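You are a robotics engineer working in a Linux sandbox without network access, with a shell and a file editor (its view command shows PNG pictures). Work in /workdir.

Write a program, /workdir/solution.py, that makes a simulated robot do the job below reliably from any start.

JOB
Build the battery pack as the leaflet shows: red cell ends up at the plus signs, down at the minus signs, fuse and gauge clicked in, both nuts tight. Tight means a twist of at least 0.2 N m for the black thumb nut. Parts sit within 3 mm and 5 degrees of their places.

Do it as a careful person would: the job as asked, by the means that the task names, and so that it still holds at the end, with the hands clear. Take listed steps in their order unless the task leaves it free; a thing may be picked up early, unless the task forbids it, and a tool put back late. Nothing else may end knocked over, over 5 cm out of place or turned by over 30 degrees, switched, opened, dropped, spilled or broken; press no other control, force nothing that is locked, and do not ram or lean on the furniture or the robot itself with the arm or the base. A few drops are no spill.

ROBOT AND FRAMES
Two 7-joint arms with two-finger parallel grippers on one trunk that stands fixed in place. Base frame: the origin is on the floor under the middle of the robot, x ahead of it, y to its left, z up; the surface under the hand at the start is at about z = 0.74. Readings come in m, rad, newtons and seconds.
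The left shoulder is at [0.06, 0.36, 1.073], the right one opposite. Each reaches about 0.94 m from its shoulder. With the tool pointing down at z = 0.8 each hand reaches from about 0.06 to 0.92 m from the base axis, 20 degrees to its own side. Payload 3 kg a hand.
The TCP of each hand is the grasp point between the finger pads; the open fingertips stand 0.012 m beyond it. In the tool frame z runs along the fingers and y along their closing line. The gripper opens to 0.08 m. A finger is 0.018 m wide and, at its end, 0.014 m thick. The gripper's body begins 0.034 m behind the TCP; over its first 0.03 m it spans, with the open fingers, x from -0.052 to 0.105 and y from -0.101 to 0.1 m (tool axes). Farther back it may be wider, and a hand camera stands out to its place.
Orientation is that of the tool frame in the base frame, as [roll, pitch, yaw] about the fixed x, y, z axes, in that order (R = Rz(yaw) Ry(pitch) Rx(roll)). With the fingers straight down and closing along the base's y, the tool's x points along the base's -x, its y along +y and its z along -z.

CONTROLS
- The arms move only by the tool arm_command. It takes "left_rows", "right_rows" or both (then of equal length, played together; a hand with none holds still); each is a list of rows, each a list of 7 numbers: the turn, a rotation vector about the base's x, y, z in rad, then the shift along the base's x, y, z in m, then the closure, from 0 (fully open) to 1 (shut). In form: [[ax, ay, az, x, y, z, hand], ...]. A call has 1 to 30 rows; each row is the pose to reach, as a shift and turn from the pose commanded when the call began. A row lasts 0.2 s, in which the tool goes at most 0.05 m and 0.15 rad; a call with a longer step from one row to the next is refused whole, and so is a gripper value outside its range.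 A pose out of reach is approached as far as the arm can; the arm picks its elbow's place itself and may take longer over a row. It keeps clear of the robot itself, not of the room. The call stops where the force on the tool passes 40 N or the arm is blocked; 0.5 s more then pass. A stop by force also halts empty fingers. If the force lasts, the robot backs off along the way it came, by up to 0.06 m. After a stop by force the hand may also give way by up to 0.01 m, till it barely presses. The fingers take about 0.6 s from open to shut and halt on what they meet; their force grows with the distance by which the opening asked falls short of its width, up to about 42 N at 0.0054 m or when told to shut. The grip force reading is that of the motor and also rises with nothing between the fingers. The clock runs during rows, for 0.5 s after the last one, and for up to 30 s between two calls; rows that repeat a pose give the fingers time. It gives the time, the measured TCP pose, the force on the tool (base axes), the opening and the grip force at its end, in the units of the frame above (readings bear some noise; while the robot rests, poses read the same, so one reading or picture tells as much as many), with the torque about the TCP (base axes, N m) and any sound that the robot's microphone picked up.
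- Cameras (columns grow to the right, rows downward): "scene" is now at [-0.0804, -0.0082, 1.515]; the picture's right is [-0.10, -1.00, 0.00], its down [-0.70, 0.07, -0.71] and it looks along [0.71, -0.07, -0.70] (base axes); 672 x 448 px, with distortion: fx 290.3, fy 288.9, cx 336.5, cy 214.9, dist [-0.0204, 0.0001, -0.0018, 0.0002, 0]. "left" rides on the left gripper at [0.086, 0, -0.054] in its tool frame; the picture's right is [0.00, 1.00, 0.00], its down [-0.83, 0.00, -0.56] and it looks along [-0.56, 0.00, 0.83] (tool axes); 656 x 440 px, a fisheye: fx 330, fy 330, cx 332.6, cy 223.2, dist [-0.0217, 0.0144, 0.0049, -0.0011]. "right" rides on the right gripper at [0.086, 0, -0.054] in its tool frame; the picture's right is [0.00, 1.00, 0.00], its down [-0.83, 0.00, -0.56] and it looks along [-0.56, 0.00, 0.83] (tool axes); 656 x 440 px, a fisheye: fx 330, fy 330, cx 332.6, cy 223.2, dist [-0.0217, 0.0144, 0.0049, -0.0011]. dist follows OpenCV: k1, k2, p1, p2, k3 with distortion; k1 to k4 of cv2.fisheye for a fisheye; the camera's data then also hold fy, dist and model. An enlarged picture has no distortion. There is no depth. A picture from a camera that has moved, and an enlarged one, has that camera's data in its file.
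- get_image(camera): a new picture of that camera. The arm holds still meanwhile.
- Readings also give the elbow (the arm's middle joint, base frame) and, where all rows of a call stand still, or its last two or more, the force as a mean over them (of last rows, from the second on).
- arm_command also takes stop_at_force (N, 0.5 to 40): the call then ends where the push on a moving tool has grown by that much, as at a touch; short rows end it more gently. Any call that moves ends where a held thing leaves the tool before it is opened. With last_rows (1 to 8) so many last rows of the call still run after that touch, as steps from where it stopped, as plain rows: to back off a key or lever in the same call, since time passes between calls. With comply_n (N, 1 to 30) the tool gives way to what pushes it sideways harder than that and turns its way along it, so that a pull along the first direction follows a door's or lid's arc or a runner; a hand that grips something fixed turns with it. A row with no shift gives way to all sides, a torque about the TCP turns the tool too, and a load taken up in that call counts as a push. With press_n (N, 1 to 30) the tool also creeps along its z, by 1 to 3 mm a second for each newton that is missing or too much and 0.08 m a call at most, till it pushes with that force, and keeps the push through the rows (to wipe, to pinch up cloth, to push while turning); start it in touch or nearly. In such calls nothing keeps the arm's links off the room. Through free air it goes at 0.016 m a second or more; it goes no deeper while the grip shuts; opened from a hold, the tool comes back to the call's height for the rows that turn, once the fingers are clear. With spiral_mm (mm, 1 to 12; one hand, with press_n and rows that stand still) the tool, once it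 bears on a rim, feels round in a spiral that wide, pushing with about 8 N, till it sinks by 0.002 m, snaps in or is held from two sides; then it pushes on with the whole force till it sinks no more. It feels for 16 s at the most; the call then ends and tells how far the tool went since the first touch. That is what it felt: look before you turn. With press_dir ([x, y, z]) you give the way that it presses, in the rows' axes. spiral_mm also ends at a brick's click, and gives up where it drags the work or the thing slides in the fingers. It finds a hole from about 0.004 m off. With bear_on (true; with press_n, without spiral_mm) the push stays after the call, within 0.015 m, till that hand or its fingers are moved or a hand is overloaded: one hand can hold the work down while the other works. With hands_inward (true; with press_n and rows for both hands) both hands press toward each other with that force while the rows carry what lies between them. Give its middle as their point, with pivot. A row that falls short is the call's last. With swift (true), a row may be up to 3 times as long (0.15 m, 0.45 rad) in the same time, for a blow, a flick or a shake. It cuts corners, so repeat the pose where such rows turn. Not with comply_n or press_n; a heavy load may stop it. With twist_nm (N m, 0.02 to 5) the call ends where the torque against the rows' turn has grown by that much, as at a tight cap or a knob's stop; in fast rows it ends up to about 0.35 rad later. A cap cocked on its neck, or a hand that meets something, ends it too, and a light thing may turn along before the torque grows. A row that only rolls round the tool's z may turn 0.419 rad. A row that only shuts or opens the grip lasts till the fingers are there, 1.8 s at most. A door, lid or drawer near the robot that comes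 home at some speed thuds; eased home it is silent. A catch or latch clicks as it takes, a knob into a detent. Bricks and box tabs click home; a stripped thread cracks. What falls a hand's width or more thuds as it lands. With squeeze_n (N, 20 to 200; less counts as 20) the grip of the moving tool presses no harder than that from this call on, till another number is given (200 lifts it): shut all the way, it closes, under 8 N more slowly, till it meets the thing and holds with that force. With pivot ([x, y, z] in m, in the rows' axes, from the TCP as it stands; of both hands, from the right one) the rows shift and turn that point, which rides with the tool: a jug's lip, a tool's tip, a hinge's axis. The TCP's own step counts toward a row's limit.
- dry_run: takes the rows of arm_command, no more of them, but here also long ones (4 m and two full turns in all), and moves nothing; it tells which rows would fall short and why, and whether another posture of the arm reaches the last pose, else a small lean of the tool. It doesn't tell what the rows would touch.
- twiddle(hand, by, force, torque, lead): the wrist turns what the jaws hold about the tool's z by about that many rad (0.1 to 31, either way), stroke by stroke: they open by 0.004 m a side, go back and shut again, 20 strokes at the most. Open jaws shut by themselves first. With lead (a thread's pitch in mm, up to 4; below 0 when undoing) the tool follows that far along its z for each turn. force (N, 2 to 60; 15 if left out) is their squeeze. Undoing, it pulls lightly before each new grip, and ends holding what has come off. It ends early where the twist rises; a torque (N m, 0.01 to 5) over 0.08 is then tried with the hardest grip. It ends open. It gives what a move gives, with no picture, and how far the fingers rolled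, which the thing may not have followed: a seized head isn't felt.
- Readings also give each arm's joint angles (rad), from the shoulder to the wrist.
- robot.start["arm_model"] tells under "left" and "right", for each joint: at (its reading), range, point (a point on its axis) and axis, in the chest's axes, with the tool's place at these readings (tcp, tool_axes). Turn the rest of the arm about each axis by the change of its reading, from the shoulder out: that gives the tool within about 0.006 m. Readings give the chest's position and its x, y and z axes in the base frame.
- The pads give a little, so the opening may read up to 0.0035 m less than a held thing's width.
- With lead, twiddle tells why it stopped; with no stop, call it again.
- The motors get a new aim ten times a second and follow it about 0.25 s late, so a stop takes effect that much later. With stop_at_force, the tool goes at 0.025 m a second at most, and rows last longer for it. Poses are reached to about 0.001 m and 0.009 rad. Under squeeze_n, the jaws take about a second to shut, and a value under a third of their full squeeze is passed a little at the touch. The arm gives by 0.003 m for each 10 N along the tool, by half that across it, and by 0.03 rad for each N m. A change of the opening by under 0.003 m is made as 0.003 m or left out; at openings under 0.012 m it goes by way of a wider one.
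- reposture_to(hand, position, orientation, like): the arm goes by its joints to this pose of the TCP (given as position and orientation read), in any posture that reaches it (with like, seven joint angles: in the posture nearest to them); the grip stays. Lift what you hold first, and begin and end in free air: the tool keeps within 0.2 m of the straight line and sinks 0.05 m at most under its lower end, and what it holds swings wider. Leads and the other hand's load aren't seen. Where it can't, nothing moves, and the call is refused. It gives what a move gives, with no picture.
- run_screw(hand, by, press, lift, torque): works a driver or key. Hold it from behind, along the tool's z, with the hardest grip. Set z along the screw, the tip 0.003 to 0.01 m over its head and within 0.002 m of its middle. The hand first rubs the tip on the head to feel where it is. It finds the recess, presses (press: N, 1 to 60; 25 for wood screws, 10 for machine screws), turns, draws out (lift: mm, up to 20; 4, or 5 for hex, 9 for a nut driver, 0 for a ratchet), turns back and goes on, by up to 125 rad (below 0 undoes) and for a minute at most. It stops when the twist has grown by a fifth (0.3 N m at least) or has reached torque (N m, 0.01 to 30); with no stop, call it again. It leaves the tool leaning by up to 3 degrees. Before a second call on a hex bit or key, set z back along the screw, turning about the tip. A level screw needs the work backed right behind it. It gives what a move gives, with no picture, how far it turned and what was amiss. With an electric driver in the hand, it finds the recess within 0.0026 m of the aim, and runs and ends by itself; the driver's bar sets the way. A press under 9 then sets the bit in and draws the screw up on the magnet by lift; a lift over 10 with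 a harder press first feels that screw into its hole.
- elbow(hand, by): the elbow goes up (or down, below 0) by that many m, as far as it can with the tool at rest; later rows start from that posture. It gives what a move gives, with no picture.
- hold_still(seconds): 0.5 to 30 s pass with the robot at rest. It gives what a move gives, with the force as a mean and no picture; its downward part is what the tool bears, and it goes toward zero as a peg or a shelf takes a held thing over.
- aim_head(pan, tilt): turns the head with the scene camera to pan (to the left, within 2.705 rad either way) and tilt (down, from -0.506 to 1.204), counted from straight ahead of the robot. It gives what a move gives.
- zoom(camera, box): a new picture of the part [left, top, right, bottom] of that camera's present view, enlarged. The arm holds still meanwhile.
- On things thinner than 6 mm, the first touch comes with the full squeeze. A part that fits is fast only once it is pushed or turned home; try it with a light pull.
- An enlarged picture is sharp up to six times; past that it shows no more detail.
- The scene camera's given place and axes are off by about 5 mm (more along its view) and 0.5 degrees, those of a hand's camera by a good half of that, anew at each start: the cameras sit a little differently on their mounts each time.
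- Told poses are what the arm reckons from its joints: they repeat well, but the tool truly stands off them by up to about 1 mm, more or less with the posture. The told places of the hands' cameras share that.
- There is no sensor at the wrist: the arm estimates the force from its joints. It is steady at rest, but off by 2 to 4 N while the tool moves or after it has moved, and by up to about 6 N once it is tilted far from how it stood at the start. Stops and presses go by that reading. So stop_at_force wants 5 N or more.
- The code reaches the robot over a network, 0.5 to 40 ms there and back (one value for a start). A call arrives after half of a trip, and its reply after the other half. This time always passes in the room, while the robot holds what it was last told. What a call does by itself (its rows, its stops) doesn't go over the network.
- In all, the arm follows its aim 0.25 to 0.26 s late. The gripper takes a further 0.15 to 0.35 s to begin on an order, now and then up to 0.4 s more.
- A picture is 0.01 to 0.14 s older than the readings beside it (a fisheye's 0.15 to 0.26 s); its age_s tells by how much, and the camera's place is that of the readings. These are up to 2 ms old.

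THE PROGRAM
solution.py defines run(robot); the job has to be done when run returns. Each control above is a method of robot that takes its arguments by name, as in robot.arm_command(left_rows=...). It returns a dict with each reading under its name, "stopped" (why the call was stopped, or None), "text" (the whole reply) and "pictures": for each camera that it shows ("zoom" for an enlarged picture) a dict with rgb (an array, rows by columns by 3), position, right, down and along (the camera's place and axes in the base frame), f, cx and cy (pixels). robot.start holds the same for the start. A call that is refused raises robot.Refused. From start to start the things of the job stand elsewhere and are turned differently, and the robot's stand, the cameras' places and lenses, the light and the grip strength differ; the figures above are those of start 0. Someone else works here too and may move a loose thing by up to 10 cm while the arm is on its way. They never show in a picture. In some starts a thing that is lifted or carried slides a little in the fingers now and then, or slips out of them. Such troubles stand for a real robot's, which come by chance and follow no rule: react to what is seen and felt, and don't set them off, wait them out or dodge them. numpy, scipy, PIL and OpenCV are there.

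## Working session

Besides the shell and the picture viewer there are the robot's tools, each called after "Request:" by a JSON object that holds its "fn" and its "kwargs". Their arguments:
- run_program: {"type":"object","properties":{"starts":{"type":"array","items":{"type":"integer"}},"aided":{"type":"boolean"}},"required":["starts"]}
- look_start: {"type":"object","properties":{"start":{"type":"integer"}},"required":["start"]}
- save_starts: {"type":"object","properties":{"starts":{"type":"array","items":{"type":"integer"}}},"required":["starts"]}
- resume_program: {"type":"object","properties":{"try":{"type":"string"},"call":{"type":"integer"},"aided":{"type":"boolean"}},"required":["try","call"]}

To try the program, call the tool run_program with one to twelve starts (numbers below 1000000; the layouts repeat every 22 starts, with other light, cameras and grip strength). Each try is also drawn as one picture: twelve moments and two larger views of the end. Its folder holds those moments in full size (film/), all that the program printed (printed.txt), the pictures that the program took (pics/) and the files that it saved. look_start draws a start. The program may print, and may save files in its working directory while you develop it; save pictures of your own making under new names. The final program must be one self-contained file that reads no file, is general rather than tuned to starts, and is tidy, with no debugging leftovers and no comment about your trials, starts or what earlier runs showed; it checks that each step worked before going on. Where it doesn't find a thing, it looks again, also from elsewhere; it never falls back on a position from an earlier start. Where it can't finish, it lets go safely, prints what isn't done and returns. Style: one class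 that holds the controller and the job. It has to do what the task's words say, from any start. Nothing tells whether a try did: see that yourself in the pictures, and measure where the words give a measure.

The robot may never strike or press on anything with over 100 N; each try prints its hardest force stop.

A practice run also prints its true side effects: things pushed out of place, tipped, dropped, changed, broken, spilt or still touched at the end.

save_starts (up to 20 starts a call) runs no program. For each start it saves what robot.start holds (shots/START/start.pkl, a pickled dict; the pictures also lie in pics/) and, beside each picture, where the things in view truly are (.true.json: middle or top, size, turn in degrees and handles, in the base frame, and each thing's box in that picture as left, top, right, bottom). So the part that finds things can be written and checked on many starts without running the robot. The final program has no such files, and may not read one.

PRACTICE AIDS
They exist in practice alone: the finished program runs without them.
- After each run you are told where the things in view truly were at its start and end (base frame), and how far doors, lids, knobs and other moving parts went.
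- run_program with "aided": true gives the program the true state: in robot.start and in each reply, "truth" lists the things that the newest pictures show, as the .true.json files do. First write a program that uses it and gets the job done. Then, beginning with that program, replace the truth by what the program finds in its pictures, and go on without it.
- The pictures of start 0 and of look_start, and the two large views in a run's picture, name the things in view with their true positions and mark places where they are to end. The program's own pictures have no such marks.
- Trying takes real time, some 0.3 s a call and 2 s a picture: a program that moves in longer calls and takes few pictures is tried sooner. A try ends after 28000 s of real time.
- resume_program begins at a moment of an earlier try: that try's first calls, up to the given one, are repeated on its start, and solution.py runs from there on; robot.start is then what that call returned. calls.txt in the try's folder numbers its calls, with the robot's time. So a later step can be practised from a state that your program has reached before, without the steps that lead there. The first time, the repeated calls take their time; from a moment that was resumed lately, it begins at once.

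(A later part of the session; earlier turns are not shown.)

View /workdir/v/a.png

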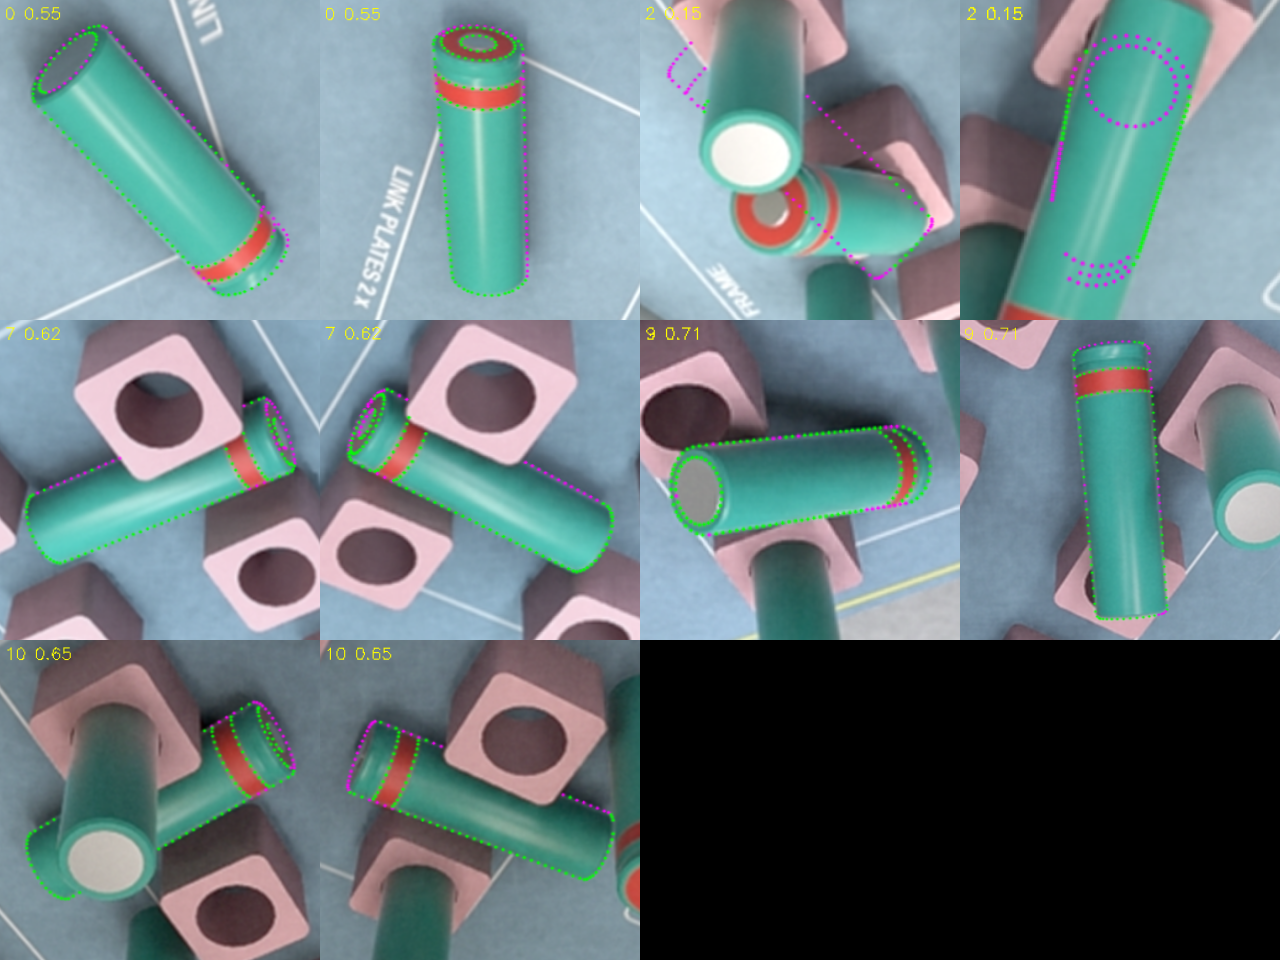

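```bash
cd /workdir && ls && wc -l src/* && cat src/a_head.py src/b_shapes.py
```

```text
bak
build.py
d1.py
d2.py
d3.py
dev_tail.py
dimfit.py
dims.py
e1.py
e2.py
e3.py
ed.py
ex.py
full.py
g1.py
lg.py
lo.sh
m1.py
m2.py
m3.py
m4.py
mont.py
o1.py
o2.py
o3.py
o4.py
o5.py
o6.py
o7.py
o8.py
off.py
p1.py
p2.py
p3.py
p4.py
p5.py
p6.py
p7.py
pics
q1.py
q2.py
q3.py
q4.py
q5.py
q6.py
runs
s1.py
shots
solution.py
src
st.py
start0
surveys.pkl
t1.py
t11.py
t12.py
t2.py
t3.py
t4.py
t5.py
t6.py
t7.py
t8.py
t9.py
tr.py
tri.py
v
vf.py
vl.py
vp.py
   174 src/a_head.py
   181 src/b_shapes.py
   330 src/c_robot.py
   155 src/d_vision.py
   294 src/e_survey.py
    94 src/f_plan.py
   151 src/g_handle.py
   134 src/h_plug.py
   190 src/i_job.py
     4 src/z_run.py
  1707 total
"""Builds the battery pack of the leaflet with two arms, guided by shape models of its parts."""

from itertools import product

import cv2
import numpy as np
from scipy import ndimage
from scipy.optimize import least_squares
from scipy.spatial import ConvexHull, cKDTree
from scipy.spatial.transform import Rotation

MM = 1e-3
DEG = np.pi / 180
X, Y, Z = np.eye(3)
DOWN = np.diag([-1.0, 1.0, -1.0])

# An edge is sought where one of these mixes of log(R, G, B) falls from its inside to its outside.
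ANY, DARK, LIGHT, GREEN, YELLOW, WARM, BLUE, TEAL, RED = range(9)
MIXES = np.array([[0, 0, 0], [-.33, -.33, -.33], [.33, .33, .33], [-.6, 1, -.4], [.5, .5, -1],
                  [1, 0, -1], [-1, 0, 1], [-1, 1, 0], [1, -1, 0]], np.float32)


def turn(vector):
    return Rotation.from_rotvec(vector).as_matrix()


def turn_of(matrix):
    return Rotation.from_matrix(matrix[..., :3, :3]).as_rotvec()


def pose(position=(0, 0, 0), axes=np.eye(3)):
    """One frame, or many if several positions or axes are given."""
    result = np.zeros(np.broadcast_shapes(np.shape(position)[:-1], np.shape(axes)[:-2]) + (4, 4))
    result[..., :3, :3], result[..., :3, 3], result[..., 3, 3] = axes, position, 1
    return result


def spun(degrees):
    """Frames turned about z."""
    return pose(axes=turn(np.multiply.outer(np.multiply(degrees, DEG), Z)))


def inverse(frame):
    return pose(-frame[:3, :3].T @ frame[:3, 3], frame[:3, :3].T)


def carry(frame, points):
    if frame.ndim == 2:
        return points @ frame[:3, :3].T + frame[:3, 3]
    return points @ frame[:, :3, :3].transpose(0, 2, 1) + frame[:, None, :3, 3]


def shifted(frame, shift):
    return pose(frame[..., :3, 3] + shift, frame[..., :3, :3])


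def nudged(frame, change, about=None):
    """The frame shifted by change[:3] and turned by change[3:], at its own origin or in the frame about."""
    about = pose(frame[:3, 3]) if about is None else about
    return about @ pose(change[:3], turn(change[3:])) @ inverse(about) @ frame


def spreads(values):
    """Shifts in mm and turns in degrees, three of each by turns, in m and rad."""
    return np.multiply(values, np.resize(np.repeat([MM, DEG], 3), len(values)))


def unit(vectors):
    return vectors / (np.linalg.norm(vectors, axis=-1, keepdims=True) + 1e-12)


def oblong(length, width, z, at=(0, 0), radius=0.0):
    """A level rectangle with round corners, counterclockwise, in mm."""
    points = []
    for quarter, corner in enumerate([(1, 1), (-1, 1), (-1, -1), (1, -1)]):
        middle = np.add(at, np.multiply(corner, (length / 2 - radius, width / 2 - radius)))
        for angle in (quarter + np.linspace(0, 1, 4 if radius else 1)) * np.pi / 2:
            points.append([*(middle + radius * np.array([np.cos(angle), np.sin(angle)])), z])
    return np.array(points)


def circle(diameter, z, at=(0, 0), sides=32):
    angle = np.arange(sides) * 2 * np.pi / sides
    return np.stack([at[0] + diameter / 2 * np.cos(angle), at[1] + diameter / 2 * np.sin(angle),
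                     np.full(sides, z)], 1)


def block(length, width, low, high, at=(0, 0), radius=0.0, bevel=0.0):
    inner = (length - 2 * bevel, width - 2 * bevel)
    rings = [oblong(*inner, z, at, radius) for z in (low, high)]
    if bevel:
        rings += [oblong(*size, z, at) for z in (low + bevel, high - bevel)
                  for size in ((length, inner[1]), (inner[0], width))]
    return np.vstack(rings)


def rod(diameter, low, high, at=(0, 0), sides=32):
    return np.vstack([circle(diameter, z, at, sides) for z in (low, high)])


def upright(loop, y):
    """A level loop stood up on the wall at y, facing away from the origin."""
    stood = np.stack([loop[:, 0], np.full(len(loop), y), loop[:, 1]], 1)
    return stood if y < 0 else stood[::-1]


def girth(points):
    return np.median(np.ptp(points, axis=0)) * MM


def shape(solids, marks=(), bands=(), spacing=2.0):
    """A model from convex solids (corners, outline mix, crease mix), flat marks (loop, mix)
    and the edges of bands round its z axis (loop, the way out of the band, mix)."""
    planes, corners, lines = [], [], []
    for points, rim, crease in solids:
        hull = ConvexHull(points)
        planes.append(np.unique(hull.equations.round(6), axis=0) * [1, 1, 1, MM])
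        corners.append(points[hull.vertices] * MM)
        for face, neighbours in enumerate(hull.neighbors):
            for skipped, other in enumerate(neighbours):
                one, two = hull.equations[face, :3], hull.equations[other, :3]
                if other > face and one @ two < 0.9999 and rim is not None:
                    start, end = points[np.delete(hull.simplices[face], skipped)]
                    sharp = crease is not None and one @ two < 0.5
                    lines.append((start, end, one, two, one + two, rim, crease if sharp else -1, girth(points)))
    for loop, mix in marks:
        following = np.roll(loop, -1, axis=0)
        normal = unit(np.cross(loop, following).sum(0))
        lines += [(start, end, normal, normal, np.cross(end - start, normal), -1, mix, girth(loop))
                  for start, end in zip(loop, following)]
    for loop, out, mix in bands:
        for start, end in zip(loop, np.roll(loop, -1, axis=0)):
            normal = unit((start + end) * [1, 1, 0])
            lines.append((start, end, normal, normal, out, -1, mix, girth(loop)))
    samples = []
    for start, end, *rest in lines:
        length = np.linalg.norm(end - start)
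        count = max(1, round(length / spacing))
        samples += [((start + (end - start) * (k + 0.5) / count) * MM, (end - start) / length, *rest,
                     length / count / spacing) for k in range(count)]
    names = ("point", "tangent", "face1", "face2", "out", "rim", "crease", "girth", "weight")
    model = {name: np.array(column) for name, column in zip(names, zip(*samples))}
    return dict(model, planes=planes, corners=corners, extent=np.vstack(corners))


def skin(solids, spacing):
    """Points spread over the surfaces of convex solids (corners in m), their corners among them."""
    points = [np.vstack(solids)]
    for corners in solids:
        for a, b, c in corners[ConvexHull(corners).simplices]:
            count = int(2 * max(np.linalg.norm(side) for side in (b - a, c - a, c - b)) / spacing) + 1
            one, two = (share.ravel() / count for share in np.indices((count + 1, count + 1)))
            points.append((a + one[:, None] * (b - a) + two[:, None] * (c - a))[one + two <= 1.001])
    points = np.vstack(points)
    first = np.unique(np.floor(points / spacing), axis=0, return_index=True)[1]
    return points[np.union1d(first, np.arange(sum(map(len, solids))))]




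def attitude(swing, yaw):
    """Tool axes: straight down with that yaw, then leant by the level rotation vector swing."""
    return turn(swing) @ turn(np.multiply.outer(yaw, Z)) @ DOWN


def swing_and_yaw(tool):
    across = np.cross(-Z, tool[:3, 2])
    swing = unit(across) * np.arctan2(np.linalg.norm(across), -tool[2, 2])
    level = turn(-swing) @ tool[:3, :3] @ DOWN
    return swing, np.arctan2(level[1, 0], level[0, 0])


def wrapped(angle):
    return (angle + np.pi) % (2 * np.pi) - np.pi
# The kit, in mm. In each part's own frame x points right and y back as the leaflet shows it, z up.
POSTS = [(-62, 0), (62, 0)]
PEGS = [(-24, 0), (24, 0)]
PLUS_SLOTS = [(x, y) for x in (-36, 12) for y in (12, -12)]
MINUS_SLOTS = [(x, y) for x in (-12, 36) for y in (12, -12)]
FOAMS = [(x, y) for x in (-173, -227, -281, -335) for y in (-125, -63)]
FOAM_TOP = 22
FUSE_STAND = (165, -36.3, 9.4)
FUSE_SOCKET, GAUGE_SOCKET, SOCKET_TOP = (-34, -10), (34, -11), 10.6
SOCKETS = dict(fuse=FUSE_SOCKET, gauge=GAUGE_SOCKET)
PINS = [(2.54 * k, 3) for k in range(-3, 4)] + [(-7.62, -3), (-5.08, -3)]
BLADES = [(-4.6, 0), (4.6, 0)]
MAT_TOP = 0.748
WALL = 0.65      # the hands stay within so many m to the right of the holder, as the table ends at a wall
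FLIPPED, ON_BACK, ON_FRONT = (pose(axes=turn(X * angle * DEG)) for angle in (180, -90, 90))
FACES = np.array([pose(), FLIPPED, ON_BACK, ON_FRONT, ON_BACK @ spun(90), ON_BACK @ spun(-90)])
SEATS = dict(holder=0, cell=38.4, frame=59.5, link=71, board=80.6, fuse=91.2, gauge=91.2, hood=78.5, nut=110.5)
STEPS = [("holder", "holder", [(0, 0)], pose()),
         ("cells with the red end up", "cell", PLUS_SLOTS, pose()),
         ("cells with the red end down", "cell", MINUS_SLOTS, FLIPPED),
         ("frame", "frame", [(0, 0)], pose()), ("link plates", "link", PEGS, pose()),
         ("board", "board", [(0, 0)], pose()), ("fuse", "fuse", [FUSE_SOCKET], pose()),
         ("gauge", "gauge", [GAUGE_SOCKET], pose()), ("hood", "hood", [(0, 0)], pose()),
         ("thumb nuts", "nut", POSTS, pose())]
THREAD = 6.2     # how far a nut runs down its post, at 1 mm a turn

STROKE = 120     # by how many degrees a nut is turned with one grip
PLAY = 8 * MM    # by how much the jaws open wider than what they take
HOP = 3.0        # the cost of setting a part down on the way, against those of grips and postures

# The hand, in mm in the tool's frame; a finger as it stands when shut.
CAMERA_AXES = np.array([[0, 1, 0], [-0.83, 0, -0.56], [-0.56, 0, 0.83]])
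FINGER = [np.vstack([oblong(13, 14, 12, (0, 7)), block(18, 14, -6, 9.5, (0, 7))]),
          np.vstack([oblong(18, 6, -6, (0, 11)), block(21, 15.5, -37, -27, (0, 18.75))])]
PALM = [np.vstack([oblong(34, 180, -35), oblong(42, 204, -46), oblong(64, 204, -103)]),
        block(20, 30, -78, -44, (-42, 0)), block(24, 22, -21, 1) @ CAMERA_AXES + [86, 0, -54],
        np.vstack([oblong(9, 10, -61, (85, 0)), oblong(9, 10, -84, (28, 0))]),
        rod(100, -160, -103, sides=12), rod(150, -260, -170, sides=12)]


def make_models():
    holder = shape(
        [(block(150, 64, 0, 6, radius=4), None, None), (block(104, 56, 6, 38, radius=5), DARK, ANY),
         (block(16, 15.6, 6, 15.5, (66, -20), bevel=1), YELLOW, None)]
        + [(rod(10.9, 6, 59, at, 24), DARK, ANY) for at in POSTS]
        + [(np.vstack([rod(5.8, 59, 115, at, 24), circle(3, 117, at, 24)]), ANY, None) for at in POSTS],
        [(circle(19, 38, at), DARK) for at in PLUS_SLOTS + MINUS_SLOTS]
        + [(upright(oblong(17.2, 17.3, 0, (x, 23.8), 2), -28), mix)
           for slots, mix in ((PLUS_SLOTS, RED), (MINUS_SLOTS, LIGHT)) for x, _ in slots[::2]])
    mat = shape([(block(768, 329, -8, 0, (0, -25), 8), None, None)],
                [(oblong(762.7, 323.4, 0, (0, -25), 6), YELLOW), (oblong(757.8, 317.8, 0, (0, -25), 4), BLUE)],
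                spacing=10)
    stand = shape([(block(27, 14, -9, 0, radius=0.8), WARM, None)], [(oblong(6.1, 1.7, 0, at), DARK) for at in BLADES],
                  spacing=1)
    rails = shape([(block(30, 16, 0, 9.4, (232, -36)), WARM, None)]
                  + [(block(6.3, 40, 0, 8, (x, -120)), WARM, None) for x in (191, 281)])
    foam = shape([(block(27.8, 27.8, 0, FOAM_TOP, radius=3), WARM, LIGHT)], [(circle(19.5, FOAM_TOP), DARK)],
                 spacing=1.5)
    cell = shape([(np.vstack([rod(18.4, -31.8, 31.3), rod(17, -32.5, 32)]), TEAL, None)],
                 [(circle(15.2, 32), RED), (circle(7.4, 32.05, sides=16), BLUE), (circle(14, -32.5)[::-1], RED)],
                 [(circle(18.41, 26), Z, RED), (circle(18.41, 21), -Z, RED)])
    frame = shape(
        [(block(144, 54, 0, 10, radius=4.7), ANY, LIGHT)] + [(rod(14, 10, 21, at, 24), ANY, None) for at in POSTS]
        + [(np.vstack([block(7, 7, 10, 17.5, at), oblong(4, 4, 20.2, at)]), ANY, None) for at in PEGS],
        [(circle(19.6, 10, at), ANY) for at in PLUS_SLOTS + MINUS_SLOTS]
        + [(circle(7, 21, at, 16), DARK) for at in POSTS])
    link = shape([(block(43, 43, 0, 1.5, radius=6), WARM, None), (block(18, 18, 1.5, 9.5, radius=2), ANY, ANY)],
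                 [(oblong(7.7, 7.7, 9.5), DARK)], spacing=1.5)
    board = shape(
        [(block(140, 50, 0, 1.6, radius=3), GREEN, None), (block(22, 30, 1.6, 14.6), ANY, None),
         (block(24, 11.1, 1.6, SOCKET_TOP, FUSE_SOCKET, 1), DARK, ANY),
         (block(28, 13, 1.6, SOCKET_TOP, GAUGE_SOCKET, 1), DARK, ANY)],
        [(circle(14.1, 1.6, at), WARM) for at in POSTS] + [(circle(6.9, 1.6, at, 16), BLUE) for at in POSTS]
        + [(oblong(5.9, 1.4, SOCKET_TOP, np.add(FUSE_SOCKET, at)), DARK) for at in BLADES]
        + [(oblong(1.4, 1.4, SOCKET_TOP, np.add(GAUGE_SOCKET, at)), DARK) for at in PINS])
    fuse = shape([(block(18.3, 4.5, 0, 10.2, bevel=0.3), BLUE, None),
                  (block(19.3, 5.3, 9.6, 12.4, bevel=0.5), BLUE, None)]
                 + [(block(5.25, 0.7, -7, 0.3, at), ANY, None) for at in BLADES],
                 [(oblong(1.5, 1.6, 12.45, (x, 0)), WARM) for x in (7.2, -7.2)], spacing=0.8)
    case = np.vstack([oblong(28 - 2 * inset, 12.9 - 2 * inset, z, radius=0.3 if inset else 0.9)
                      for inset, z in ((1.2, 0), (0, 1.2), (0, 11.7), (1.2, 12.9))])
    gauge = shape([(case, DARK, None)] + [(block(0.8, 0.8, -6.9, 0.3, at), ANY, None) for at in PINS],
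                  [(oblong(3.9, 8.2, 13.1, (5 * k - 10, 0)), mix)
                   for k, mix in enumerate((RED, WARM, GREEN, GREEN, GREEN))], spacing=1.2)
    hood = shape([(block(148, 58, 0, 32, radius=4), YELLOW, ANY)],
                 [(circle(6.8, 32, at, 16), DARK) for at in POSTS]
                 + [(oblong(55.8, 29.8, 32, (-16, 0)), DARK), (oblong(29.6, 13.7, 32, (34, -11), 1.5), DARK)])
    lobes = circle(1, 0, sides=72) * np.resize(23.5 - 1.2 * np.cos(np.arange(6) * np.pi / 3), (72, 1)) + 16.4 * Z
    knob = carry(spun(15), np.vstack([rod(26, 5.8, 15.4, sides=12), circle(22, 16.3, sides=12)]))
    nut = shape([(knob, DARK, None), (rod(16.5, 0, 5.8), None, None)], [(lobes, ANY)], spacing=1.3)
    lean = turn(X * 62 * DEG).T
    leaflet = shape([(np.vstack([oblong(420, 297, 0, (0, 148.5)) @ lean, oblong(420, 170, -2, (0, 86))]), LIGHT, None)],
                    [(oblong(133, 52.5, 0.1, (127.5, 45.8), 3) @ lean, YELLOW),
                     (oblong(50, 26.5, 0.1, (113, 44.8)) @ lean, DARK)], spacing=6)
    socket = shape([(block(26, 12, -9, 0), DARK, ANY)], spacing=1.5)
    return dict(leaflet=leaflet, holder=holder, mat=mat, stand=stand, rails=rails, foam=foam, socket=socket, cell=cell,
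                frame=frame, link=link, board=board, fuse=fuse, gauge=gauge, hood=hood, nut=nut)


def pinches(point, closing, width, leans, cost=0.0, up=Z, lifts=(0,), rolls=(0,), sides=(1, -1)):
    """Ways to hold a part, as (tool frame in the part's frame, width, cost).

    The pads close along closing, centred over point, their lowest corners level with it or lifts higher."""
    result = []
    for lift, lean, roll, side in product(lifts, leans, rolls, sides):
        along = turn(side * closing * lean * DEG) @ -up
        axes = np.stack([np.cross(side * closing, along), side * closing, along], 1) @ turn(X * roll * DEG)
        pad = np.vstack([oblong(size, width + 4, z - 3) for size, z in ((13, 12), (18, 9.5))]) @ axes.T
        centre = point + up * (lift - (pad @ up).min()) - 3 * axes[:, 2]
        result.append((pose(centre * MM, axes), width * MM,
                       cost + 0.3 * lift + 0.4 * (lean / 30) ** 2 + (roll / 8) ** 2))
    return result


def snatches(corners, up, low, leans, rolls=(0,), angles=range(0, 180, 15)):
    """Rough ways to hold these corners from any side, good enough to move a part to a better place."""
    result = []
    for angle in angles:
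        closing = turn(up * angle * DEG) @ X
        across = np.cross(up, closing)
        reach = corners @ closing
        ends = [(corners[abs(reach - end) < 1.5] @ across).mean() for end in (reach.min(), reach.max())]
        point = closing * (reach.min() + reach.max()) / 2 + across * np.mean(ends) + up * low
        skew = min(abs(ends[0] - ends[1]) / np.ptp(reach), 1)
        result += pinches(point, closing, np.ptp(reach), leans, 3 * skew, up, rolls=rolls)
    return result


def make_kinds(models):
    """For each kind of part: how many there are, its symmetry, the ways it rests, its colours,
    the things that are of a like colour, and its grips."""
    leans = (0, 7, -7, 14, -14, 22, -22, 30, -30, 38, -38, 46, -46)
    steep = (0, 15, -15, 30, -30, 40, -40, 45, -45, 50, -50)
    level, dark = [pose()], (0, -0.5, -0.5)
    darks = ("holder", "board", "hood", "nut", "gauge", "leaflet")
    warms = ("link", "hood", "foam", "stand", "rails", "leaflet")
    return dict(
        holder=dict(
            count=1, turns=1, rests=level, colours=[(dark, 0.45, 0.3)], like=darks,
            firm=[grip for at in POSTS for grip in pinches((*at, 92), X, 5.8, leans[:7])]),
        hood=dict(
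            count=1, turns=1, rests=level, colours=[((0.5, 0.5, -1), 0.8, 0.4)], like=("link", "leaflet"),
            firm=[grip for x in (0, 20, -20, 38, -38, 55, -55) for grip in pinches((x, 0, 18), Y, 58, leans, abs(x) / 50)]),
        board=dict(
            count=1, turns=1, rests=level, colours=[((-0.6, 1, -0.4), 0.14, 0.25)], like=("cell",),
            firm=pinches((0, 0, 3.5), Y, 30, leans) + pinches((0, 6, 5), X, 22, leans, 2)
            + [grip for x in (30, -30, 50, -50) for grip in pinches((x, 0, -3), Y, 50, leans, 2 + abs(x) / 50)]),
        frame=dict(
            count=1, turns=2, rests=level, colours=[((1, 0, 0), 0.3, 0.35)], like=warms,
            firm=[grip for x in (0, 20, 40, 58) for grip in pinches((x, 0, 2.5), Y, 54, leans, x / 50)]
            + [grip for closing in (X, Y) for grip in pinches((24, 0, 11), closing, 7, leans, 3)]),
        cell=dict(
            count=8, turns=24, rests=[pose(), FLIPPED], stands=level, nests=[(32.5, pose()), (32.5, FLIPPED)],
            lifts=(22, 25, 29), colours=[((-1, 1, 0), 0.12, 0.1)], like=("cell", "board"),
            firm=[grip for up in (Z, -Z) for lean in leans
                  for grip in pinches(up * (12.5 - abs(lean) / 12), Y, 18.4, [lean], up=up, sides=[1])],
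            weak=[grip for z in (15, -15) for grip in pinches((-7, 0, z), Y, 18.4, (38, -38, 45, -45), up=X)],
            rough=[grip for z in (0, 12, -12, 24, -24)
                   for grip in pinches((-6, 0, z), Y, 18.4, (0, 20, -20), abs(z) / 40, up=X)]),
        link=dict(
            count=2, turns=4, rests=level, colours=[((1, 0, -1), 0.6, 0.35)], like=warms,
            firm=pinches((0, 0, 2.7), Y, 18, leans, lifts=(0, 2), sides=[1]),
            rough=snatches(models["link"]["corners"][1] / MM, Z, 2.5, range(-48, 49, 6), (0, 8, -8),
                           range(0, 90, 15))),
        fuse=dict(
            count=1, turns=2, rests=[ON_FRONT, ON_BACK], colours=[((-1, 0, 1), 0.25, 0.25)], like=("cell",),
            firm=pinches((0, 0, 2.5), Y, 5, leans[:9], sides=[1]),
            weak=pinches(9 * Z - 1.7 * Y, X, 18.6, np.outer((1, -1), (0, 15, 30, 34, 40, 46, 50, 53)).ravel(), up=Y),
            rough=snatches(np.vstack(models["fuse"]["corners"][:2]) / MM, Y, -1.7, leans[5:], angles=range(-45, 46, 15))),
        nut=dict(
            count=2, turns=12, rests=level, lifts=(THREAD,), colours=[(dark, 0.45, 0.5)], like=darks,
            firm=pinches((0, 0, 4), Y, 25.2, leans, sides=[1])),
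        gauge=dict(
            count=1, turns=1, rests=[ON_FRONT], stands=[ON_FRONT, ON_BACK], nests=[(FOAM_TOP, pose())],
            colours=[(dark, 0.45, 0.45), ((0.7, 0.3, -1), 0.75, 0.03)], like=darks,
            firm=pinches((0, 0, 3), Y, 13, leans[:9]),
            weak=[grip for up in (Y, -Y) for grip in pinches(13 * Z - 5 * up, X, 28, steep, up=up, lifts=(0, 2, 4))],
            rough=[grip for up in (Y, -Y) for low in (-5, -1)
                   for grip in snatches(models["gauge"]["extent"] / MM, up, low, steep[:7])]))
```

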